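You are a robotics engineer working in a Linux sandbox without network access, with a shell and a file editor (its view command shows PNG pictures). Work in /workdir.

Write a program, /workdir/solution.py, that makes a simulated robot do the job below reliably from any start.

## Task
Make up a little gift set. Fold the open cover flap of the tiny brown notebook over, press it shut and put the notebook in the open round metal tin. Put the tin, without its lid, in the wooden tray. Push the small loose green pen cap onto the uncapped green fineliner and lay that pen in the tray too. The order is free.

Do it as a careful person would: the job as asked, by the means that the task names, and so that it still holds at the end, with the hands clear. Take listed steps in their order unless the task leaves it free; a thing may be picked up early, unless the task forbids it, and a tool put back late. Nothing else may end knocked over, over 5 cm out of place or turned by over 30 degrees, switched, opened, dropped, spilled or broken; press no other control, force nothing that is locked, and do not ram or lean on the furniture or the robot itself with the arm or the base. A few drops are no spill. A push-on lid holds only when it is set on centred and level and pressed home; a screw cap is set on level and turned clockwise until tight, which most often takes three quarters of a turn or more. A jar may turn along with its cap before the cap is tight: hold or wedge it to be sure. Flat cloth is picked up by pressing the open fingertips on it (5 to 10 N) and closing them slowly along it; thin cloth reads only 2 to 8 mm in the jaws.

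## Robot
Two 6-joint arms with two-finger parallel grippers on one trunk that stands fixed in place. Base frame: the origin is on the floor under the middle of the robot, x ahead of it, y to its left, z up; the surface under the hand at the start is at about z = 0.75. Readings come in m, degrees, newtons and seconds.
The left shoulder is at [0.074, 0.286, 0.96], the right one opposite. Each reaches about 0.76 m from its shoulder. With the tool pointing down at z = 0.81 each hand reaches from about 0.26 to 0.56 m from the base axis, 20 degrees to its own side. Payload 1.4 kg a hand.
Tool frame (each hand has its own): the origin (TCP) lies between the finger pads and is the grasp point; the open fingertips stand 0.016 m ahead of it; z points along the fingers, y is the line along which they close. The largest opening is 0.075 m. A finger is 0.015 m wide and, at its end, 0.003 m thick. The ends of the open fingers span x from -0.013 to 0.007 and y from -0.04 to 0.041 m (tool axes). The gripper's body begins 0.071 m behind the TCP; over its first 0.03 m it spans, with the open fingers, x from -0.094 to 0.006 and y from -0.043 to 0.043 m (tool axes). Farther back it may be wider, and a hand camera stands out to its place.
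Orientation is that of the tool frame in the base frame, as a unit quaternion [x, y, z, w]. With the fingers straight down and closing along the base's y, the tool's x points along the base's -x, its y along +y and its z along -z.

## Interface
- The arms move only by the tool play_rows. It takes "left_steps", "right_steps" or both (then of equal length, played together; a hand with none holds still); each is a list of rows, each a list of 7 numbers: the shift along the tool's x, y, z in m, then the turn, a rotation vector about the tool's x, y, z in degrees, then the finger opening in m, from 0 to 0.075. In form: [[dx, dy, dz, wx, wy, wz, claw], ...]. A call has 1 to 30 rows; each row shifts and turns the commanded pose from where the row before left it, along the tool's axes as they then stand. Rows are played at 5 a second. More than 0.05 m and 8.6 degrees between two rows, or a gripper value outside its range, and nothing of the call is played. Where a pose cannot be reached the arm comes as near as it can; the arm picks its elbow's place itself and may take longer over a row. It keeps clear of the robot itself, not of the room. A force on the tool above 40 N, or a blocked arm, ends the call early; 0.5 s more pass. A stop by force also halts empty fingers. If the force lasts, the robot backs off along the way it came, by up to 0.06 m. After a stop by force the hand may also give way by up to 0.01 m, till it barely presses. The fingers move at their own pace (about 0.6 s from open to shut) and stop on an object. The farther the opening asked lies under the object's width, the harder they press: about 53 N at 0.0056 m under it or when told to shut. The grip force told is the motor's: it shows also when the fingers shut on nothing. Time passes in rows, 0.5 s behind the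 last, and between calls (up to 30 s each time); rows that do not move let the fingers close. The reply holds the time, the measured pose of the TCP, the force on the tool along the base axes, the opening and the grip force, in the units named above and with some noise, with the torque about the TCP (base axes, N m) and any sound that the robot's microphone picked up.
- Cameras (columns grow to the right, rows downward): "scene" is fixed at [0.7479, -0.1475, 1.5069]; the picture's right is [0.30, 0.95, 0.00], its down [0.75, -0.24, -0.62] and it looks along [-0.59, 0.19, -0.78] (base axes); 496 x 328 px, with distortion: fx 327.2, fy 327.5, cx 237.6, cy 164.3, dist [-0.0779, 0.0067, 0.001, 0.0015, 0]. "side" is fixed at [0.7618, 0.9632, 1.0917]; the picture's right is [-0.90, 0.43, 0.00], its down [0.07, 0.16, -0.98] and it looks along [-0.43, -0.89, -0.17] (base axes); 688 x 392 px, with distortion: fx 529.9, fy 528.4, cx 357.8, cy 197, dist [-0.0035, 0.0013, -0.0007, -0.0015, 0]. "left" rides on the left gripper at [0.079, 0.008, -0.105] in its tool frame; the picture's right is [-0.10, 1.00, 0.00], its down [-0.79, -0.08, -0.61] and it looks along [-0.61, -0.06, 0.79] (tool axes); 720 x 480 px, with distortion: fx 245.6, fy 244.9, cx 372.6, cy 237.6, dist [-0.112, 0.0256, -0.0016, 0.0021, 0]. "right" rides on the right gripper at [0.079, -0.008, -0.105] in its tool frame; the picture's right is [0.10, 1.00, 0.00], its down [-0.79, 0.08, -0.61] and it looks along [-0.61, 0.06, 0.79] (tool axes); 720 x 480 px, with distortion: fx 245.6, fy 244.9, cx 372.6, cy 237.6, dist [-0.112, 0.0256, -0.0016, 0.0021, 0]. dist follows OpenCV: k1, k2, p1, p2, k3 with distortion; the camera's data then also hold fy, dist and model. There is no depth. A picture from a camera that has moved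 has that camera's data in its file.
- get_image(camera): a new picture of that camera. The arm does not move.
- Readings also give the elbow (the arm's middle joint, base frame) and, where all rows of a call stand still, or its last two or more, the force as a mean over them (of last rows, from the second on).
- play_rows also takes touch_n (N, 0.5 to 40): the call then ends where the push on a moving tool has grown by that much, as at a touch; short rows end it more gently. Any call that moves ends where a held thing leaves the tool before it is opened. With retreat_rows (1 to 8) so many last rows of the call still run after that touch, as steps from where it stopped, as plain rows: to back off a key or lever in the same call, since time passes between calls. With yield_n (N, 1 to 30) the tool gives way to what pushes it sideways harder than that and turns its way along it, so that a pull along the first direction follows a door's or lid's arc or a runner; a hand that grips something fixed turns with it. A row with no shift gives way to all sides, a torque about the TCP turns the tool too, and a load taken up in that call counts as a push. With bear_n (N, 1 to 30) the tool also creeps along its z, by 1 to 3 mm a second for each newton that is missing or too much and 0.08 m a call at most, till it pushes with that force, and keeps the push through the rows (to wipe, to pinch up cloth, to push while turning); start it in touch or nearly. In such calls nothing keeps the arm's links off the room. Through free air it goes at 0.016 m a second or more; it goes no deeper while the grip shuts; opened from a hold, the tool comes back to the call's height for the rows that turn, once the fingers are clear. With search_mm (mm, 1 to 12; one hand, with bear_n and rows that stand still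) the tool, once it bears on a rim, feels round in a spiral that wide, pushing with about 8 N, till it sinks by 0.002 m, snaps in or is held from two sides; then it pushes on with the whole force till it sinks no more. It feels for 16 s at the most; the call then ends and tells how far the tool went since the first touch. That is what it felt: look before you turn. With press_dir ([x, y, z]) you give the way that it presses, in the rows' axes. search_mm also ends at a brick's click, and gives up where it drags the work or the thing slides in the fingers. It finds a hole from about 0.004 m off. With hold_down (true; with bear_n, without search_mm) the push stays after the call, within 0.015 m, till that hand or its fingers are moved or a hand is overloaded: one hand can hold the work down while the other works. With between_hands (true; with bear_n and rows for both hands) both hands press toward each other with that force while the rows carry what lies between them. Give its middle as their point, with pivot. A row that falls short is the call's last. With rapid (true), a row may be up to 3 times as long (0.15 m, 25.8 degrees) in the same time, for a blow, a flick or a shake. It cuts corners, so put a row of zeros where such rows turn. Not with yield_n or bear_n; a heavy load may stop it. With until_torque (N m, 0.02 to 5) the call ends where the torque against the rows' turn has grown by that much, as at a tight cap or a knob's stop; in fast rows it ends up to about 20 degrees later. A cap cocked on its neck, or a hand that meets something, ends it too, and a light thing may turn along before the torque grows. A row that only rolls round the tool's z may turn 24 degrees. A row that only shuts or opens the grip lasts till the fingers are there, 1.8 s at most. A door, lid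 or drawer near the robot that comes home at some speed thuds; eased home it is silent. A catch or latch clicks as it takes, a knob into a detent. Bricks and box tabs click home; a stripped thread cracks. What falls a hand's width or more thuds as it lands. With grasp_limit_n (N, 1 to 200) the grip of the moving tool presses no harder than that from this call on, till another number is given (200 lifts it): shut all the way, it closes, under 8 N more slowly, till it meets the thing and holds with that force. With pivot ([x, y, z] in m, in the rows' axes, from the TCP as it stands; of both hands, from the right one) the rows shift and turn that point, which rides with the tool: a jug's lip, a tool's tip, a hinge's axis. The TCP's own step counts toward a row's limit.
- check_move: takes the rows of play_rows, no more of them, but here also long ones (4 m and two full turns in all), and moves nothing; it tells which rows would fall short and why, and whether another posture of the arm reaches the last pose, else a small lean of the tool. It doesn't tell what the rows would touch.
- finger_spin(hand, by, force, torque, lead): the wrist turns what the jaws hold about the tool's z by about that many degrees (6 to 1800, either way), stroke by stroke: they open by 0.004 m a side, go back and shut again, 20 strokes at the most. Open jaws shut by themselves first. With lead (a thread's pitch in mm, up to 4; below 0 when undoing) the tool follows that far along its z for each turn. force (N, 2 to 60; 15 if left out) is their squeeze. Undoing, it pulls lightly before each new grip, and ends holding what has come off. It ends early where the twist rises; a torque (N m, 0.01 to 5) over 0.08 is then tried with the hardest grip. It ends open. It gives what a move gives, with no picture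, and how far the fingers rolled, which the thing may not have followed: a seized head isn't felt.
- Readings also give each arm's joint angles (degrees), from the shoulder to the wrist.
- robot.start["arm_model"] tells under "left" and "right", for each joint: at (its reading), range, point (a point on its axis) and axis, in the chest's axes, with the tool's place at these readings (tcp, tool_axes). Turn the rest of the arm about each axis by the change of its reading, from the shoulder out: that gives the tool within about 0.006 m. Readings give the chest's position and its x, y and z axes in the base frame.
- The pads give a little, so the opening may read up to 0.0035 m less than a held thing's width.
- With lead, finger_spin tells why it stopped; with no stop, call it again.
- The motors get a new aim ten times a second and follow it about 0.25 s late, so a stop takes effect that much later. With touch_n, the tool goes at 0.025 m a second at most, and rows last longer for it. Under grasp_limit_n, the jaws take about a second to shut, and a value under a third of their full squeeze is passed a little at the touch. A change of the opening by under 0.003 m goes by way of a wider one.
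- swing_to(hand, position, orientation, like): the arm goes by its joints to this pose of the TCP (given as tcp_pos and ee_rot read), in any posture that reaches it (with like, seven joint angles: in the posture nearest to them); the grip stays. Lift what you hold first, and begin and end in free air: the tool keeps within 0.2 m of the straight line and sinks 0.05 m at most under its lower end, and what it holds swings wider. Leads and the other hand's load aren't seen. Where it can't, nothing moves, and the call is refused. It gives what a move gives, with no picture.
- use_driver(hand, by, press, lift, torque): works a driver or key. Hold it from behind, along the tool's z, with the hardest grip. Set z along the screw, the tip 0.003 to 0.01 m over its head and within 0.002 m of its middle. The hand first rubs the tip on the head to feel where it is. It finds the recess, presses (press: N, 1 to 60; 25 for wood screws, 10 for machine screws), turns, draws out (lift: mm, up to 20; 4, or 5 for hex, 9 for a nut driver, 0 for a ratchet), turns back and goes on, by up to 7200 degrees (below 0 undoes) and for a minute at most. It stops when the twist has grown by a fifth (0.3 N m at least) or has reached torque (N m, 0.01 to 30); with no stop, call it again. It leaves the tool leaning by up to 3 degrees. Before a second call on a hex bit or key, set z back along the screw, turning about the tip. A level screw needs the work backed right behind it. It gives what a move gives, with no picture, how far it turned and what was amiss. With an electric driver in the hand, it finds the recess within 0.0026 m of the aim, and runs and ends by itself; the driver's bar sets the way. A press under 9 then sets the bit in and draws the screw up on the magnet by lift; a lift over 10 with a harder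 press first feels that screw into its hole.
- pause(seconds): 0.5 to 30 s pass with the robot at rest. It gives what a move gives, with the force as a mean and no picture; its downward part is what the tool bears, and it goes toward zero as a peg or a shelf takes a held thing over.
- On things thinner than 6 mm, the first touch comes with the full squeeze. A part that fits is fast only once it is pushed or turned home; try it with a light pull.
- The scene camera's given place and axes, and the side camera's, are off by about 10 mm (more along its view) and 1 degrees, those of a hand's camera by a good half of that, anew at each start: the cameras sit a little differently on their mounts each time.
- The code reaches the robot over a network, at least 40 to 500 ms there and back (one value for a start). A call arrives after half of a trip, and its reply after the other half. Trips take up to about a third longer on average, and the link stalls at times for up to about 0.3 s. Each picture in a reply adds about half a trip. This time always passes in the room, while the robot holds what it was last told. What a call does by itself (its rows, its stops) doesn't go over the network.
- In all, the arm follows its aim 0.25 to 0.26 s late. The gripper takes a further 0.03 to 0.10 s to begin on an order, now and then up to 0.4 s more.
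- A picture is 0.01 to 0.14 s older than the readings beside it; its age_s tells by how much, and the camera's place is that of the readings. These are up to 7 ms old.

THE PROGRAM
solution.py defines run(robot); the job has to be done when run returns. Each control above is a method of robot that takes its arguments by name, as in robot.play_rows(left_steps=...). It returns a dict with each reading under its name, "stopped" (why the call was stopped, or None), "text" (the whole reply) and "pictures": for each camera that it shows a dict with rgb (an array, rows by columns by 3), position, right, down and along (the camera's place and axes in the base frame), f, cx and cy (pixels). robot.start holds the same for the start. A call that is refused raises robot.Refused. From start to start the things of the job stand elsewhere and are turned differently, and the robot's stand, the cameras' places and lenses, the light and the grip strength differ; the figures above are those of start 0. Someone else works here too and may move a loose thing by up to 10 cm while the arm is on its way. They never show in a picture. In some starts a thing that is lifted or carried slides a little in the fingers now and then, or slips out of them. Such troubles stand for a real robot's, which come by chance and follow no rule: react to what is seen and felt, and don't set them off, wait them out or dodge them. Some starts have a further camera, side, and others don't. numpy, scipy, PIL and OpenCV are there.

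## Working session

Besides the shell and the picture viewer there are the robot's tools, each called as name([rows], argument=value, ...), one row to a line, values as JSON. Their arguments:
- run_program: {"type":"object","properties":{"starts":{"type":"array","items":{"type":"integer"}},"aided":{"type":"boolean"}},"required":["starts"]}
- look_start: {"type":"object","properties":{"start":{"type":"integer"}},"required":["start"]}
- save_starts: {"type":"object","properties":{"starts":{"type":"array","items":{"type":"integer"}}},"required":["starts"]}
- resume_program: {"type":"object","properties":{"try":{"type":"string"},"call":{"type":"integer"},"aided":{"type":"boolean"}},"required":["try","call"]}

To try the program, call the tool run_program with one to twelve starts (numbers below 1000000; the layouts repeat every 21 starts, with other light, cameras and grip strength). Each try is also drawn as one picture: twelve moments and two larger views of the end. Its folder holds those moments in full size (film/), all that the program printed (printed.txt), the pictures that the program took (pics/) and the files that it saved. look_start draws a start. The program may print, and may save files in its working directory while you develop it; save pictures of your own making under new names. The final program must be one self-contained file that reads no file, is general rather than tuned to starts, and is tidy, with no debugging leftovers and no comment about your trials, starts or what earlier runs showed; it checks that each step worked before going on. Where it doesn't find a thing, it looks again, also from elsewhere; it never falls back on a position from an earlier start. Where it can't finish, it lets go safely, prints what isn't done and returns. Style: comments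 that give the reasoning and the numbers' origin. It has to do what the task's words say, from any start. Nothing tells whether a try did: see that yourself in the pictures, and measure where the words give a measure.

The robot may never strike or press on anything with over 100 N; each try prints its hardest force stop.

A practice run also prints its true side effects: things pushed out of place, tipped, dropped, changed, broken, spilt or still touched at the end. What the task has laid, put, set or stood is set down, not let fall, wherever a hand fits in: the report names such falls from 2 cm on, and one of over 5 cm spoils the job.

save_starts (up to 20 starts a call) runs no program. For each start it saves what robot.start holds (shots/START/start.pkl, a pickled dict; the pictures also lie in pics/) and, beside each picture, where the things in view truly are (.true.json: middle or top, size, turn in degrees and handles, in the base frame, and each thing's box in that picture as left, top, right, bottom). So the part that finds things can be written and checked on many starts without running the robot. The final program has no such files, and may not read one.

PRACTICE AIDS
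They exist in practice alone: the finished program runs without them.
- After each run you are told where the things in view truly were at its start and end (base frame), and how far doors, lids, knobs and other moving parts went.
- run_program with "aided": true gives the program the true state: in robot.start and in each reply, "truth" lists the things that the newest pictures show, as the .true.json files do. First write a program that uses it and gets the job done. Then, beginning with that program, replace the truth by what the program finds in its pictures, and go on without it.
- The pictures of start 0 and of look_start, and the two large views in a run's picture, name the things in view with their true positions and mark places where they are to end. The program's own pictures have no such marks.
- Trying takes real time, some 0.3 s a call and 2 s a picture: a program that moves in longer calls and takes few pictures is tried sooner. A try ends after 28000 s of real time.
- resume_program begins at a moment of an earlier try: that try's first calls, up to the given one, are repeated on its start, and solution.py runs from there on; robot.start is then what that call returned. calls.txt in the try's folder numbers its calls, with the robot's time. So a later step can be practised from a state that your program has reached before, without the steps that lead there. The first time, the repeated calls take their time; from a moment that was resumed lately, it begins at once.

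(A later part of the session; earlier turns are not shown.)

```bash
cd /workdir && cat src/a_vision.py
```

```text
# ---------------------------------------------------------------- the things
# Sizes are in m, measured on close pictures. Each shape is a list of convex lumps of points.

def box(x, y, z, corner=0.0):
    """Corner points of a block with these ranges; its upright edges may be chamfered."""
    flat = [(x[i] + (corner - 2 * corner * i) * k, y[j] + (corner - 2 * corner * j) * (1 - k))
            for i in (0, 1) for j in (0, 1) for k in ((0, 1) if corner else (0,))]
    return np.array([(*point, height) for point in flat for height in z])


def lathe(*profile):
    """Points of a round body along x, from (x, radius) pairs."""
    angles = np.linspace(0, 2 * np.pi, 20, endpoint=False)
    return np.array([(x, r * np.cos(a), r * np.sin(a)) for x, r in profile for a in angles])


# Pen and cap share a frame: its origin is the pen's shoulder, where the cap's mouth comes to sit,
# and x runs toward the nib and the cap's closed end. The cap's clip lies toward z.
PEN_RADIUS, BARREL, NIB = 0.0046, 0.118, 0.023
CAP_RADIUS, CAP_LENGTH, CLIP_OVERHANG = 0.0050, 0.0260, 0.0105
PEN = [lathe((-BARREL, 0.0037), (-BARREL + 0.003, PEN_RADIUS), (0, PEN_RADIUS)),
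       lathe((-0.002, 0.0037), (0.0125, 0.0034), (0.0164, 0.0020))]       # the green parts only
CAP = [lathe((0, CAP_RADIUS), (CAP_LENGTH, CAP_RADIUS)),
       box((-CLIP_OVERHANG, CAP_LENGTH), (-0.0017, 0.0017), (0.0052, 0.0064))]

# The notebook's frame lies on the desk under its middle; x runs along the spine, y away from it.
BOOK_HALF, BOOK_TOP = np.array([0.0243, 0.018]), 0.0068
HINGE = np.array([0, -0.016, 0.004])
CHARM = np.array([0.031, -0.022, 0.003])        # a little metal charm dangles from one end of the spine


def book_shape(angle):
    """The notebook with its cover open by this angle."""
    length, width = np.outer(BOOK_HALF, (-1, 1))
    cover = box(length, width, (BOOK_TOP - 0.001, BOOK_TOP), 0.0015)
    return [box(length, width, (0, 0.001), 0.0015), box((-0.0218, 0.0218), (-0.015, 0.015), (0, 0.0055), 0.001),
            (cover - HINGE) @ turn([angle, 0, 0]).T + HINGE]


TIN_RADIUS, TIN_HEIGHT, TIN_WALL, TIN_FLOOR = 0.039, 0.027, 0.004, 0.004
TRAY_HALF = np.array([0.100, 0.055])
TRAY_HEIGHT, TRAY_WALL, TRAY_FLOOR = 0.018, 0.006, 0.004
TRAY = [np.vstack([box(*np.outer(TRAY_HALF - inset, (-1, 1)), (0.003 - inset, TRAY_HEIGHT - 0.003 + inset), 0.001)
                   for inset in (0.0003, 0.0027)])]       # its edges are rounded


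# ---------------------------------------------------------------- outlines

class Colours:
    """Sorts pixels by colour. Their values are scaled so that the blue mat reads MAT, which takes
    out the light's and the camera's cast and leaves white paper neutral."""

    MAT = np.array([0.68, 1.0, 1.18], np.float32)

    def __init__(self, values):
        red, green, blue = np.moveaxis(values + 0.03, -1, 0)    # the offset calms the grain in the dark
        self.mat = (blue > 1.22 * red) & (blue > 0.98 * green)
        self.green = green > 1.08 * np.maximum(red, blue) + 0.025           # the pen: 0.71, 1, 0.79
        self.wood = (red > 1.1 * green) & (blue < 0.78 * green)             # the tray: 1.36, 1, 0.55
        self.brown = (red > 1.35 * green + 0.02) & (blue < 0.9 * green)     # the cover: 1.9, 1, 0.5
        self.white = (red > 1.2) & (red > 0.85 * green) & (blue > 0.8 * green)
        self.glare = (red > 1.2) & (blue > 1.2) & (blue < 1.05 * green) & ~self.green
        self.dark = (np.maximum(red, blue) < 0.62) & ~(self.mat | self.green | self.wood | self.brown)
        self.notebook = self.brown | self.white


def balanced(view):
    """The picture scaled to the mat, and its colours."""
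    if view.colours is None:
        rgb = view.rgb.astype(np.float32)
        some = rgb[::4, ::4].reshape(-1, 3)
        blueness = (some[:, 2] + 10) / (some[:, 0] + 10)
        mat = np.median(some[blueness >= min(1.25, np.percentile(blueness, 95))], axis=0)
        view.values = rgb * Colours.MAT / np.maximum(mat, 1)
        view.colours = Colours(cv2.GaussianBlur(view.values, (0, 0), 0.9))
    return view.values, view.colours


def blobs(view, colour, smallest=25):
    """The pixels (column, row) of each connected patch of a colour."""
    mask = (getattr(balanced(view)[1], colour) & ~view.covered).astype(np.uint8)
    mask = cv2.morphologyEx(mask, cv2.MORPH_OPEN, np.ones((3, 3)))
    mask = cv2.morphologyEx(mask, cv2.MORPH_CLOSE, np.ones((5, 5) if colour == "notebook" else (3, 3)))
    labels, stats = cv2.connectedComponentsWithStats(mask)[1:3]
    return [np.argwhere(labels[top:top + height, left:left + width] == label)[:, ::-1] + [left, top]
            for label, (left, top, width, height, area) in enumerate(stats) if label and area >= smallest]


class Outline:
    """The edge of a patch as rays from the camera."""

    def __init__(self, view, patch, colour):
        values, colours = balanced(view)
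        self.view, self.patch = view, patch
        # The black grippers may hide part of any thing, and glare part of the glossy pen; the tray is also
        # hidden by what lies in it.
        self.hidden = view.covered | (~(colours.mat | colours.wood) if colour == "wood" else
                                      colours.dark | colours.glare if colour == "green" else colours.dark)
        corner = patch.min(axis=0) - 8
        mask = np.zeros((np.ptp(patch, axis=0) + 17)[::-1], np.uint8)
        mask[patch[:, 1] - corner[1], patch[:, 0] - corner[0]] = 1
        edge = np.vstack(cv2.findContours(mask, cv2.RETR_EXTERNAL, cv2.CHAIN_APPROX_NONE)[0])[:, 0]
        edge = edge[::1 + len(edge) // 240]
        slope = np.gradient(cv2.GaussianBlur(mask.astype(np.float32), (0, 0), 1.5))
        outward = -unit(np.stack([slope[k][edge[:, 1], edge[:, 0]] for k in (1, 0)], axis=1))
        # The true edge lies where the colour is half-way between those inside and outside.
        steps = np.linspace(-2, 3, 11)
        profile = sample(values, (edge + corner)[:, None] + steps[:, None] * outward[:, None])
        change = profile[:, :1] - profile[:, -1:]
        share = np.sum((profile - profile[:, -1:]) * change, axis=2) / (np.sum(change ** 2, axis=2) + 1e-6)
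        self.pixels = edge + corner + outward * (steps[0] - 0.25 + 0.5 * np.clip(share, 0, 1).sum(axis=1))[:, None]
        # Where the picture's border or something in front ends the patch, the thing may go on behind it.
        self.free = sample((~self.hidden).astype(np.float32), self.pixels + 3.5 * outward) > 0.5
        self.origin, self.rays = view.camera[:3, 3], view.rays(self.pixels)
        middle = unit(self.rays.mean(axis=0))
        across = unit(np.cross(middle, view.camera[:3, 0]))
        self.axes = np.array([across, np.cross(middle, across), middle])

    def misses(self, lumps):
        """How many pixels each ray passes outside the lumps' silhouette (below zero: inside)."""
        outside = np.full(len(self.rays), np.inf)
        for lump in lumps:
            points = lump - self.origin
            local = points @ self.axes.T
            flat = local[:, :2] / np.maximum(local[:, 2:], 1e-3)
            hull = points[cv2.convexHull(flat.astype(np.float32), returnPoints=False)[:, 0]]
            normals = unit(np.cross(np.roll(hull, -1, axis=0), hull))
            outside = np.minimum(outside, (self.rays @ normals.T).max(axis=1))
        return self.view.matrix[0, 0] * np.where(self.free, outside, np.maximum(outside, 0))

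    def agreement(self, lumps):
        """The overlap of patch and silhouette (0 to 1), and the share of the silhouette that is in sight."""
        drawn, area = silhouette(self.view, lumps)
        shown = drawn & ~self.hidden
        common = shown[self.patch[:, 1], self.patch[:, 0]].sum()
        return common / (shown.sum() + len(self.patch) - common), shown.sum() / max(1, area)


def silhouette(view, lumps):
    """The pixels that the lumps cover, and their number with those beyond the picture's border."""
    drawn = np.zeros(np.add(view.rgb.shape[:2], 400), np.uint8)
    for lump in lumps:
        corners = cv2.convexHull((16 * (view.pixels(lump) + 200)).astype(np.int32))
        cv2.fillConvexPoly(drawn, corners, 1, shift=4)
    return drawn[200:-200, 200:-200] > 0, drawn.sum()


def fit(shape, guess, outline, spread, angle, angle_spread):
    """Move a shape from a guess till its silhouette meets the outline. spread tells how far off
    the guess may be: three shifts along the frame's axes, three turns about the thing's own.
    A shape that is a function has an angle, too. Returns the pose, the angle and the misfit."""
    scale = np.r_[spread, angle_spread]
    loose = scale > 0

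    def state(x):
        change = np.zeros(7)
        change[loose] = x * scale[loose]
        return pose(guess[:3, 3] + change[:3], guess[:3, :3] @ turn(change[3:6])), angle + change[6]

    def residuals(x):
        pixels = outline.misses(placed(shape, *state(x)))
        # Misses of more than a pixel count ever less: a shadow or a neighbour may have bitten in.
        return np.r_[np.sign(pixels) * np.sqrt(np.log1p(pixels ** 2) + 0.1 * np.abs(pixels) ** 1.5), x]

    best = least_squares(residuals, np.zeros(loose.sum()), max_nfev=25, ftol=1e-3, diff_step=1e-4)
    return (*state(best.x), best.cost)


def placed(shape, T, angle=0.0):
    return [apply(T, lump) for lump in (shape(angle) if callable(shape) else shape)]
```

```bash
cd /workdir && cat src/b_afind.py src/b_calib.py
```

```text
# ---------------------------------------------------------------- finding things

class Kind:
    """What a thing looks like: its colour, its shape, and how high its frame lies over the desk.
    For a shape that can open, also how far it is expected to be open, and by how much that may vary.
    For one with a clip, how far that may lie rolled to a side."""

    def __init__(self, name, colour, shape, rest, angle=0.0, leeway=0.0, roll=0.0):
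        self.name, self.colour, self.shape, self.rest = name, colour, shape, rest
        self.angle, self.leeway, self.roll = angle, leeway, roll
        points = np.vstack(placed(shape, np.eye(4), angle))
        self.middle, self.size = (points.min(axis=0) + points.max(axis=0)) / 2, np.ptp(points, axis=0)

    def beside(self, points):
        """How far points in its own frame lie outside its footprint (below zero: inside)."""
        if self is TIN:
            return np.linalg.norm(points[..., :2], axis=-1) - TIN_RADIUS
        beyond = np.abs(points[..., :2] - self.middle[:2]) - self.size[:2] / 2
        return np.linalg.norm(np.maximum(beyond, 0), axis=-1) + np.minimum(beyond.max(axis=-1), 0)

    @property
    def footprint(self):
        """Points round its edge, in its own frame."""
        ring = np.array([level(angle) for angle in np.radians(np.arange(0, 360, 15))])
        if self is not TIN:
            ring /= np.abs(ring).max(axis=1, keepdims=True)
        return (self.middle + ring * self.size / 2) * [1, 1, 0]


BARE_PEN = Kind("pen", "green", PEN, PEN_RADIUS)
LOOSE_CAP = Kind("cap", "green", CAP, CAP_RADIUS, roll=0.7)
CAPPED_PEN = Kind("capped pen", "green", PEN + CAP, CAP_RADIUS, roll=0.7)
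OPEN_BOOK = Kind("open notebook", "notebook", book_shape, 0.0, np.radians(130), 0.3)
SHUT_BOOK = Kind("shut notebook", "brown", book_shape, 0.0, 0.0, 0.05)
WOODEN_TRAY = Kind("tray", "wood", TRAY, 0.0)
TIN = Kind("tin", None, [lathe((0, TIN_RADIUS), (TIN_HEIGHT, TIN_RADIUS))[:, ::-1]], 0.0)


class Sighting:
    """A thing as one picture shows it. The score (0 to 1) tells how well its shape fits."""

    def __init__(self, kind, view, T, score, in_sight, angle=0.0, outline=None):
        self.kind, self.view, self.pose, self.angle, self.outline = kind, view, T, angle, outline
        self.score, self.in_sight = score, in_sight

    @property
    def middle(self):
        return apply(self.pose, self.kind.middle)

    @property
    def distance(self):
        return np.linalg.norm(self.middle - self.view.camera[:3, 3])


def within_reach(point):
    return 0.1 < point[0] < 0.8 and abs(point[1]) < 0.55


def best_fit(view, kind, patch, guesses, spread):
    """The best fit to a patch from any of these guesses. A clip may lie on top or to either side."""
    outline = Outline(view, patch, kind.colour)
    rolls = [pose(R=turn([angle, 0, 0])) for angle in ((-1.3, 0, 1.3) if kind.roll else (0,))]
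    T, angle, _ = min((fit(kind.shape, guess @ roll, outline, spread, kind.angle, kind.leeway)
                       for guess in guesses for roll in rolls), key=lambda one: one[2])
    return Sighting(kind, view, T, *outline.agreement(placed(kind.shape, T, angle)), angle, outline)


def sightings(view, kind, support=TABLE, doubt=0.002):
    """Whatever in the picture has this kind's colour and shape and lies at this height, best
    first. doubt (m) is how far the camera's height may be off."""
    if kind is TIN:
        return tin_sightings(view, support, doubt)
    found, height = [], support + kind.rest
    for patch in blobs(view, kind.colour):
        flat = view.on_plane(patch[::1 + len(patch) // 300], height + kind.middle[2])
        centre, sides, slant = cv2.minAreaRect(flat[:, :2].astype(np.float32))
        if not (within_reach(centre) and 0.55 < max(sides) / kind.size[:2].max() < 1.7):
            continue
        yaw = np.radians(slant + 90 * (sides[1] > sides[0]))
        yaws = [yaw, yaw + np.pi] if kind.colour == "green" else [yaw]
        if kind is OPEN_BOOK:       # the white page lies across the spine from the brown cover
            white = view.colours.white[patch[:, 1], patch[:, 0]][::1 + len(patch) // 300]
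            if not 0.05 < white.mean() < 0.9:
                continue
            yaws = [heading(flat[white].mean(axis=0) - flat[~white].mean(axis=0)) - np.pi / 2]
        guesses = [pose([*centre, height], turn(UP * yaw)) @ pose(-kind.middle * [1, 1, 0]) for yaw in yaws]
        seen = best_fit(view, kind, patch, guesses, [0.02, 0.02, doubt / 3, kind.roll, 0, 0.3])
        if seen.score > 0.75 and seen.in_sight > 0.6 and abs(seen.pose[2, 3] - height) < 0.004 + 2 * doubt:
            found.append(seen)
    return sorted(found, key=lambda seen: -seen.score)


def track(view, kind, guess, spread):
    """A thing that is about where it is expected, though fingers may cut it in two; else None."""
    expected = silhouette(view, placed(kind.shape, guess, kind.angle))[0]
    expected = cv2.dilate(expected.astype(np.uint8), np.ones((21, 21)))
    patches = [patch for patch in blobs(view, kind.colour, 12) if expected[patch[:, 1], patch[:, 0]].mean() > 0.3]
    if not patches:
        return None
    seen = best_fit(view, kind, np.vstack(patches), [guess], spread)
    DEV_fit(view, kind, seen.pose, seen.angle, seen.outline, seen.score, seen.in_sight)
    return seen if seen.score > 0.7 else None


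def page_beside(seen):
    """Whether white paper lies beside what looks like the shut notebook: then it is the open cover."""
    strips = np.array([[(x, side * y, BOOK_TOP) for x in (-0.012, 0, 0.012) for y in (0.026, 0.031, 0.036)] for side in (-1, 1)])
    values = sample(balanced(seen.view)[0], seen.view.pixels(apply(seen.pose, strips)))
    return Colours(values).white.mean(axis=1).max() > 0.5


class Rim:
    """Finds the tin. It mirrors what is round it and has no steady colour, but its rolled rim is a
    bright line, and a border in tint: less blue than the mat and less red than the tray."""

    SPOKES = np.array([level(angle) for angle in np.radians(np.arange(0, 360, 5))])

    def __init__(self, view):
        self.view = view
        values = cv2.GaussianBlur(balanced(view)[0], (0, 0), 0.7) + 0.05
        self.layers = np.dstack([np.log(values[..., 0] + values[..., 1]), np.log(values[..., 2] / values[..., 0]),
                                 ~view.covered]).astype(np.float32)

    def suspects(self, support):
        """Poses at which the picture, laid flat at the rim's height, has a circle of its size."""
        cell = 0.002
        x, y = np.meshgrid(np.arange(0.06, 0.8, cell), np.arange(-0.55, 0.55, cell))
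        grid = np.stack([x, y, np.full_like(x, support)], axis=-1)
        flat = cv2.GaussianBlur(sample(self.layers, self.view.pixels(grid + UP * TIN_HEIGHT)), (0, 0), 0.7)
        down, right = np.gradient(flat[..., :2], axis=(0, 1))
        edges = np.mean((right + 1j * down) ** 2 / (right ** 2 + down ** 2 + 0.04 ** 2), axis=2)    # either sign counts
        offsets = cell * (np.arange(-24, 25) + 1j * np.arange(-24, 25)[:, None])
        ring = np.exp(-0.5 * ((np.abs(offsets) - TIN_RADIUS) / cell) ** 2)
        votes = fftconvolve(edges * flat[..., 2], ring / ring.sum() * np.exp(-2j * np.angle(offsets)), "same").real
        for _ in range(3):
            peak = np.unravel_index(votes.argmax(), votes.shape)
            if votes[peak] > 0.15:
                yield pose(grid[peak])
            votes[np.linalg.norm(grid - grid[peak], axis=2) < 0.012] = 0

    def scores(self, poses):
        """How much of a rim shows at each pose (0 to 1), and what share of it is in sight."""
        pixel = np.linalg.norm(poses[0, :3, 3] - self.view.camera[:3, 3]) / self.view.matrix[0, 0]
        radii = TIN_RADIUS - 0.0005 + (0.001 + 2 * pixel) * np.array([-1, 0, 1])      # the rim is 2 mm wide
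        points = np.vstack(radii[:, None, None] * self.SPOKES) + UP * TIN_HEIGHT
        found = sample(self.layers, self.view.pixels(carried(poses, points))).reshape(len(poses), 3, -1, 3)
        light, tint, shown = found.transpose(3, 1, 0, 2)
        line = np.tanh(np.maximum(0, light[1] - 0.7 * light[::2].max(axis=0) - 0.3 * light[::2].min(axis=0)) / 0.3)
        border = np.tanh(np.abs(tint[2] - tint[1]) / 0.25)
        shown = shown.min(axis=0) > 0.99
        return np.sum(shown * (line + border) / 2, axis=1) / np.maximum(shown.sum(axis=1), 30), shown.mean(axis=1)

    def settle(self, guess, moves):
        """The best pose near a guess, searched on ever finer grids. Each move is a shift and a turn
        in the tin's own axes, as far as it may go either way; the score pays a little for each."""
        steps = np.stack(np.meshgrid(*[np.linspace(-1, 1, 9)] * len(moves)), axis=-1).reshape(-1, len(moves))
        best = np.zeros(len(moves))
        for scale in (1, 0.3, 0.1):
            shares = best + scale * steps
            changes = shares @ moves
            poses = np.tile(np.eye(4), (len(shares), 1, 1))
            poses[:, :3, 3], poses[:, :3, :3] = changes[:, :3] + UP * TIN_HEIGHT, turn(changes[:, 3:])
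            poses = guess @ poses @ pose(-UP * TIN_HEIGHT)
            scores, in_sight = self.scores(poses)
            pick = np.argmax(scores - 0.03 * np.sum(shares ** 2, axis=1))
            best = shares[pick]
        return Sighting(TIN, self.view, poses[pick], scores[pick], in_sight[pick])


def tin_sightings(view, support, doubt):
    rim, found = Rim(view), []
    for guess in rim.suspects(support):
        ray = apply(guess, UP * TIN_HEIGHT) - view.camera[:3, 3]
        seen = rim.settle(guess, np.c_[[[0.005, 0, 0], [0, 0.005, 0], doubt * ray / ray[2]], np.zeros((3, 3))])
        floor = Colours(sample(view.values, view.pixels(apply(seen.pose, 0.7 * TIN_RADIUS * Rim.SPOKES + UP * TIN_HEIGHT))))
        if seen.score > 0.5 and (floor.mat | floor.green).mean() < 0.2:
            found.append(seen)
    return sorted(found, key=lambda seen: -seen.score)


# ---------------------------------------------------------------- calibration

# Where the gripper itself stands in a hand's picture (pixels), with room for the mount's error.
GRIPPER_IN_VIEW = np.array([[270, 190], [470, 190], [580, 330], [540, 480], [190, 480], [140, 330]])


def features(view):
    """SIFT points as rays in the camera's axes: once from the picture as it is, and once from the
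    picture laid flat on the desk, where things look alike from very different sides."""
    grey = cv2.cvtColor(view.rgb, cv2.COLOR_RGB2GRAY)
    mask = cv2.fillPoly(np.full(grey.shape, 255, np.uint8), [GRIPPER_IN_VIEW], 0)
    x, y = np.meshgrid(np.arange(0.05, 1.0, 0.0012), np.arange(-0.7, 0.6, 0.0012))
    source = view.pixels(np.stack([x, y, np.full_like(x, TABLE + 0.005)], axis=-1)).astype(np.float32)
    flat_mask = cv2.erode(sample(mask, source), np.ones((15, 15))) // 255
    sift = cv2.SIFT_create(1200, contrastThreshold=0.015, enable_precise_upscale=True)
    sets = []
    for image, allowed in ((grey, mask), (sample(grey, source), flat_mask)):
        points, descriptors = sift.detectAndCompute(image, allowed)
        if len(points) < 10:
            sets.append(None)
            continue
        pixels = np.array([point.pt for point in points])
        sets.append((view.local_rays(pixels if image is grey else sample(source, pixels)),
                     unit(descriptors).astype(np.float32)))
    return sets


def shared_rays(first, second):
    """Pairs of rays to the same points in two pictures that agree on one camera move."""
    pairs = [np.zeros((0, 2, 3))]
    for a, b in zip(first, second):
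        if a and b:
            distance = 2 - 2 * a[1] @ b[1].T
            rows = np.arange(len(distance))
            best, runner_up = np.argpartition(distance, 1, axis=1)[:, :2].T
            clear = distance[rows, best] < 0.7 ** 2 * distance[rows, runner_up]     # Lowe's ratio
            keep = clear & (distance.argmin(axis=0)[best] == rows)
            pairs.append(np.stack([a[0][keep], b[0][best[keep]]], axis=1))
    pairs = np.concatenate(pairs)
    if len(pairs) < 12:
        return pairs[:0]
    flat = pairs[:, :, :2] / pairs[:, :, 2:]
    agree = cv2.findEssentialMat(flat[:, 0].copy(), flat[:, 1].copy(), np.eye(3), cv2.RANSAC, 0.999, 0.006)[1]
    return pairs[:0] if agree is None or agree.sum() < 10 else pairs[agree.ravel() > 0]


def fingertips(views):
    """Pixels of the two open fingertips: the peaks of the black shapes that stay in every picture."""
    still = np.median([view.rgb.max(axis=2) for view in views], axis=0).astype(np.float32)
    column, row = np.round(views[0].matrix[:2, 2]).astype(int)
    tips = []
    for left in (column - 125, column - 5):
        part = still[row - 75:row + 20, left:left + 120]
        # Eight times enlarged, the half-way grey gives the outline to a fraction of a pixel.
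        large = cv2.resize(part, None, fx=8, fy=8, interpolation=cv2.INTER_CUBIC)
        dark = large < (np.percentile(part, 2) + np.median(part)) / 2
        labels, stats = cv2.connectedComponentsWithStats(dark.astype(np.uint8))[1:3]
        rows, columns = np.nonzero(labels == 1 + stats[1:, cv2.CC_STAT_AREA].argmax())
        peak = np.array([columns[rows < rows.min() + 12].mean(), rows.min()])
        tips.append((peak - 3.5) / 8 + [left, row - 75])
    return np.array(tips)


def calibrate(arms, views):
    """Find each arm's errors: rays to the same point must meet, rays to the things must meet at
    their known heights, and the fingertips must stand in the pictures where the sheet's measures
    of the tool put them."""
    found = [features(view) for view in views]
    links = [(i, j, shared_rays(found[i], found[j])) for i in range(len(views)) for j in range(i)]
    first = np.concatenate([[i] * len(pairs) for i, _, pairs in links]).astype(int)
    second = np.concatenate([[j] * len(pairs) for _, j, pairs in links]).astype(int)
    rays = np.concatenate([pairs for _, _, pairs in links])
    own = [[view for view in views if view.side == arm.side] for arm in arms]
    tips = [fingertips(some) for some in own]
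    # The corner of each fingertip nearest the camera, half-way through its 3 mm.
    corners = np.array([[0.007, -OPEN / 2 - 0.0015, 0], [0.007, OPEN / 2 + 0.0015, 0]])
    for arm, some in zip(arms, own):
        mean = np.mean([view.mount for view in some], axis=0)
        arm.mount = pose(mean[:3, 3], Rotation.from_matrix(mean[:3, :3]).as_matrix())
    count, marks = 2 * Errors.COUNT, []

    def misses(x):
        """By what angle each pair of rays misses, and each ray its thing; by how many pixels each fingertip."""
        tip_misses = []
        for arm, some, seen, values in zip(arms, own, tips, x[:count].reshape(2, -1)):
            arm.errors = Errors(values)
            for view in some:
                view.correct(arm.errors, arm.mount)
            tip_misses.append(some[0].pixels(apply(some[0].tool, corners)) - seen)
        cameras = np.array([view.camera for view in views])
        a = np.einsum("nij,nj->ni", cameras[first, :3, :3], rays[:, 0])
        b = np.einsum("nij,nj->ni", cameras[second, :3, :3], rays[:, 1])
        base = cameras[second, :3, 3] - cameras[first, :3, 3]
        across_a, across_b = np.cross(base, a), np.cross(base, b)
        scale = np.sqrt(np.sum(across_a ** 2 + across_b ** 2, axis=1))
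        places = x[count:].reshape(-1, 2)
        mark_misses = [unit(apply(inverse(view.camera), [*places[thing], height])) - ray
                       for view, ray, thing, height in marks]
        return np.sum(across_a * b, axis=1) / scale, np.ravel(mark_misses), np.ravel(tip_misses)

    def residuals(x, tolerance):
        pairs, things, pixels = misses(x)
        # Cauchy's loss: wrong pairs, and things that were moved meanwhile, count for little.
        pairs, things = [np.sign(miss) * np.sqrt(np.log1p((miss / tolerance) ** 2)) for miss in (pairs, things)]
        return np.r_[pairs, 3 * things, 4 * pixels, 2 * x[:count]]

    def improved(x, tolerances):
        for tolerance in tolerances:    # rad; 0.002 is half a pixel
            x = least_squares(residuals, x, args=(tolerance,), x_scale="jac", max_nfev=10, ftol=1e-4).x
        misses(x)
        return x

    x = improved(np.zeros(count), (0.03, 0.006))
    for kind in (BARE_PEN, LOOSE_CAP, OPEN_BOOK, WOODEN_TRAY, TIN):
        seen = [one for view in views for one in sightings(view, kind, doubt=0.02)[:1] if one.in_sight > 0.85]
        if len(seen) > 2:
            mark = UP * TIN_HEIGHT if kind is TIN else kind.middle       # the tin is seen by its rim
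            marks += [(one.view, unit(apply(inverse(one.view.camera) @ one.pose, mark)), (len(x) - count) // 2,
                       TABLE + kind.rest + mark[2]) for one in seen]
            x = np.r_[x, np.median([one.middle[:2] for one in seen], axis=0)]
    x = improved(x, (0.015, 0.005, 0.002))
    pairs, things, pixels = misses(x)
    DEV_calib(arms, x, pairs, pixels, things)
    return np.count_nonzero(np.abs(pairs) < 0.003)
```

```bash
cd /workdir && cat src/c_arm.py
```

```text
# ---------------------------------------------------------------- moving

# How far a command has to lead each joint before it overcomes its friction and moves.
FRICTION = np.radians([0.22, 0.7, 0.35, 0.2, 0.3, 0.25])
GAINS = np.array([80, 80, 80, 10, 10, 10])      # N m per rad of that lead: the force readings against it
STIFFNESS = 400     # N per m that a command lies under the tool

# The robot refuses to bring these points of fingers, body, wrist and camera within 0.04 m of the
# plate that its arms stand on. Points and plate were fitted to the answers of check_move.
GUARDED = np.vstack([box((0, 0), (-0.037, 0.037), [-0.015]), box((-0.085, -0.002), (-0.052, 0.052), [-0.075]),
                     box((-0.06, -0.03), (-0.015, 0.015), (-0.14, -0.2)), [[0.03, 0, -0.14], [0.09, 0, -0.14]]])


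def gap_to_robot(tools):
    """How much nearer to the plate, or to the posts on it, a hand in each of these poses may come."""
    x, _, z = np.moveaxis(carried(tools, GUARDED), -1, 0)
    return np.minimum(np.hypot(np.maximum(x - 0.135, 0), np.maximum(z - 0.845, 0)), x - 0.05).min(axis=-1) - 0.04


class Arm:
    """One arm. Goals are true poses of the point between the fingertips."""

    def __init__(self, rig, side):
        self.rig, self.side = rig, side
        self.sign = 1 if side == "left" else -1
        self.chain = Chain(rig.reading["arm_model"][side], np.array(rig.reading["chest position"]))
        self.errors, self.mount = Errors(), None
        self.command = self.read
        self.opening = OPEN
        self.swing, self.last_angle = 0.0, self.q[0]
        self.astray = False                     # whether a move was cut short, which leaves the command unsure
        self.wariness = 0.0                     # more distance from the robot itself, once a move was refused
        self.load, self.grasp = None, None      # the kind of thing held, and the tool's pose in its frame

    def value(self, name):
        return np.array(self.rig.reading[f"{self.side}_{name}"])

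    @property
    def q(self):
        return np.radians(self.value("joint angles"))[JOINTS]

    @property
    def read(self):
        return pose(self.value("tcp_pos"), Rotation.from_quat(self.value("ee_rot")).as_matrix()) @ pose(UP * TIP)

    @property
    def pose(self):
        return self.errors.correction(self.chain.forward(self.q), self.swing) @ self.read

    @property
    def load_pose(self):
        return self.pose @ inverse(self.grasp)

    @property
    def width(self):
        return float(self.value("gripper_width"))

    @property
    def force(self):
        return self.value("mean force" if f"{self.side}_mean force" in self.rig.reading else "force")

    def note_swing(self):
        """Follow which side of its play the first joint leans on."""
        self.swing = np.clip(self.swing + (self.q[0] - self.last_angle) / 0.002, -1, 1)
        self.last_angle = self.q[0]

    def joints_for(self, goal):
        """The readings that go with a true pose."""
        q = self.chain.posture(goal)
        for _ in range(3):
            q = self.chain.posture(inverse(self.errors.correction(self.chain.forward(q), 0)) @ goal)
        return q

    def strain(self, tools):
        """What each of these poses costs: zero if it is easy, infinite if it leaves no room for the last
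        corrections. The elbow counts as at its end at 30 degrees, 5 mm short of full reach."""
        q = self.chain.posture(pose(-self.errors.base) @ tools) - self.errors.offsets
        low, high = self.chain.limits.T.copy()
        low[2] = np.radians(30)
        room = np.degrees(np.minimum(q - low, high - q))
        cost, possible = np.full(room.shape[:-1], np.inf), room.min(axis=-1) > 5
        gap = np.minimum(gap_to_robot(self.chain.tools(q[possible])), gap_to_robot(tools[possible]) + 0.015) - self.wariness
        cost[possible] = (np.sum(np.maximum(0, (25 - room[possible]) / 12) ** 2, axis=-1)
                          + np.where(gap > 0.005, np.maximum(0, (0.025 - gap) / 0.005) ** 2, np.inf))
        return cost

    def rows_through(self, commands):
        """Rows that take the command through these poses. They are steps of the TCP in its own axes,
        of at most 0.05 m and 8.6 degrees."""
        rows = []
        for command in commands:
            step = pose(UP * TIP) @ inverse(self.command) @ command @ pose(-UP * TIP)
            shift, angles = step[:3, 3], rotvec(step[:3, :3])
            count = int(max(np.linalg.norm(shift) / 0.049, np.linalg.norm(angles) / np.radians(8.5))) + 1
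            rows += [(np.r_[shift @ turn(angles * part / count), np.degrees(angles)] / count).tolist() + [self.opening]
                     for part in range(count)]
            self.command = command
        return rows

    def path(self, goal, speed):
        """Commands that take the tool along a straight line, bent round the robot itself, each joint led by
        its friction. The tool turns as its joints would turn it, so the wrist never passes the end of its range."""
        q_start, q_end = self.chain.posture(self.read), self.joints_for(goal)
        start, end = self.read, self.chain.tools(q_end)
        sweep = np.abs(q_end - q_start)
        sweep = sweep[0] + abs(np.sum((q_end - q_start)[1:4])) + sweep[4] + sweep[5]
        count = int(max(np.linalg.norm((end - start)[:3, 3]) / (0.2 * speed), sweep / np.radians(7))) + 1    # 0.2 s a row
        commands, q, lead = [], q_start, 0.0
        for share in np.arange(1, count + 1) / count:
            T = pose((start + share * (end - start))[:3, 3], self.chain.tools(q_start + share * (q_end - q_start))[:3, :3])
            wanted = min(0.025 + self.wariness, (1 - share) * gap_to_robot(start) + share * gap_to_robot(end))
            while gap_to_robot(T) < wanted - 0.002:
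                T[0, 3] += 0.002
            q, before = self.chain.posture(T), q
            lead = np.clip(lead + 3 * (q - before), -FRICTION, FRICTION)
            commands.append(self.chain.tools(np.clip(q + lead, *self.chain.limits.T)))
        return commands

    def play(self, commands, rest=0, **options):
        rows = self.rows_through(list(commands))
        rows += [[0.0] * 6 + [self.opening]] * rest
        return self.rig.play({self: rows}, **options)

    def move(self, goal, speed=0.18, rest=0, **options):
        return self.play(self.path(goal, speed), rest, **options)

    @property
    def jacobian(self):
        T, points, axes = self.chain.forward(self.q)
        return np.vstack([np.cross(axes, T[:3, 3] - points).T, axes.T])

    def pushing(self, command, force):
        """A command, led on by just what each joint needs for the tool to push with this much more force."""
        return self.chain.tools(self.chain.posture(command) + force @ self.jacobian[:3] / GAINS)

    def nudged(self, goal, free=True):
        """The command moved by what the tool lacks to a goal close by. A joint that has to move
        also gets most of its friction's lead at once, or it would stick for several steps."""
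        J = self.jacobian
        to_joints = np.linalg.solve(J.T @ J + 1e-4 * np.eye(6), J.T)
        lack = difference(goal, self.pose)
        needed, lead = to_joints @ lack, to_joints @ difference(self.command, self.read)
        slack = np.maximum(0, 0.7 * FRICTION - lead * np.sign(needed))
        step = 0.8 * lack + free * J @ (slack * np.clip(needed / np.radians(0.3), -1, 1))
        return pose(self.command[:3, 3] + step[:3], turn(step[3:]) @ self.command[:3, :3])

    def easing(self):
        """Commands that take a push off the tool, a little at a time."""
        back = difference(self.read, self.command)
        return [pose(self.command[:3, 3] + share * back[:3], turn(share * back[3:]) @ self.command[:3, :3])
                for share in np.arange(1, 9) / 8]

    def reach(self, goal, tolerance=0.0015, speed=0.1):
        """Move, then work off what friction and load have left. Tells whether the tool got there."""
        if np.abs(difference(goal, self.pose) / np.repeat([0.008, 0.05], 3)).max() > 1:
            self.move(goal, speed)
        for _ in range(8):
            if np.linalg.norm(goal[:3, 3] - self.pose[:3, 3]) < tolerance:
                return True
            self.play([self.nudged(goal)])
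            DEV_arm(self, "nudge", goal)
        return False

    def lower(self, goal, below=0.005, press=1.6):
        """Come straight down toward a goal in small steps till something bears the tool with this
        force; returns how far over the goal that was. The force reading is too rough for this, but
        the arm is a soft spring: it falls behind its command by more than it did in free air."""
        free_lag = most_lag = 0.011     # what friction alone can cause
        moving = True
        for _ in range(40):
            height = self.pose[2, 3]
            if height < goal[2, 3] - below:
                break
            step = np.clip(moving * (height - goal[2, 3]) / 3, 0.003, 0.008)
            self.play([self.nudged(at_height(goal, height - step), moving)])
            DEV_arm(self, "lower", goal)
            moving, lag = self.pose[2, 3] < height - 0.4 * step, (self.read - self.command)[2, 3]
            if moving:
                free_lag = min(lag, most_lag)
            elif lag > (free_lag if height < goal[2, 3] + 0.006 else most_lag) + press / STIFFNESS:
                break
        return self.pose[2, 3] - goal[2, 3]

    def grip(self, opening, force=200):
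        self.opening = opening
        self.play([], rest=5, grasp_limit_n=force)

    def look(self):
        view = View(self.rig.robot.get_image(camera=self.side)["pictures"][self.side], self)
        DEV_view(view)
        return view


class Rig:
    """The robot, its newest readings and its two arms."""

    def __init__(self, robot):
        self.robot, self.reading = robot, robot.start
        self.left, self.right = Arm(self, "left"), Arm(self, "right")
        self.arms = [self.left, self.right]
        self.sounds = ""

    def other(self, arm):
        return self.right if arm is self.left else self.left

    def play(self, rows, **options):
        """Play rows for one arm or both. Whatever cuts them short is trouble."""
        count = max(map(len, rows.values()))
        padded = {arm: own + [[0.0] * 6 + [arm.opening]] * (count - len(own)) for arm, own in rows.items()}
        for first in range(0, count, 30):
            steps = {f"{arm.side}_steps": own[first:first + 30] for arm, own in padded.items()}
            self.reading = self.robot.play_rows(**steps, **options)
            self.sounds += str(self.reading.get("heard") or "")
            for arm in self.arms:
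                arm.note_swing()
            reason = self.reading["stopped"] or next((key for key in self.reading if "out of reach" in key), None)
            if reason:
                for arm in rows:
                    arm.astray = True
                    arm.wariness += 0.005 * ("robot's body" in self.reading["text"])
                    if count > 1:
                        arm.command = arm.read
                raise Trouble(f"the move ended early ({reason})")

    def regain(self):
        """Rows count from the last command. Where that is unsure, set it anew to where the hand is."""
        for arm in self.arms:
            if arm.astray:
                here = arm.read
                try:
                    self.reading = self.robot.swing_to(hand=arm.side, position=arm.value("tcp_pos").tolist(),
                                                       orientation=arm.value("ee_rot").tolist(),
                                                       like=arm.value("joint angles").tolist())
                    arm.command, arm.astray = here, False
                except self.robot.Refused:
                    print(f"The {arm.side} hand is too near the robot to be commanded anew.")


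# Poses from which the left hand surveys the desk; the right hand's are their mirror images.
# They spread over the working space and turn each wrist joint both ways, so that the errors can be
# told apart. x, y, height over the desk (m); yaw, pitch, roll (degrees).
SURVEY = [(0.36, 0.26, 0.20, 10, 0, 0), (0.48, 0.24, 0.13, -35, 15, -18), (0.44, 0.18, 0.19, -85, 0, 12),
          (0.34, 0.12, 0.10, -70, 18, 20), (0.33, 0.06, 0.17, -25, -8, -5), (0.44, 0.10, 0.09, 25, 5, -20),
          (0.52, 0.06, 0.16, 0, 22, 0), (0.46, -0.02, 0.09, -45, 0, 0), (0.36, -0.06, 0.14, -100, 15, 0),
          (0.40, -0.04, 0.19, 15, 8, -22)]


def parking_pose(arm):
    return pose([0.30, 0.40 * arm.sign, TABLE + 0.20], pointing_down(0.0))


def survey_poses(arm):
    for x, y, height, *angles in SURVEY:
        yaw, pitch, roll = np.radians(angles)
        yield pose([x, y * arm.sign, TABLE + height], pointing_down(yaw * arm.sign, pitch, roll * arm.sign))


def survey(rig):
    rig.play({arm: arm.rows_through(arm.path(parking_pose(arm), 0.18)) for arm in rig.arms})
    views = []
    for arm in rig.arms:
        for goal in survey_poses(arm):
            arm.move(goal, rest=1)
            views.append(arm.look())
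        arm.move(parking_pose(arm))
    return views
```

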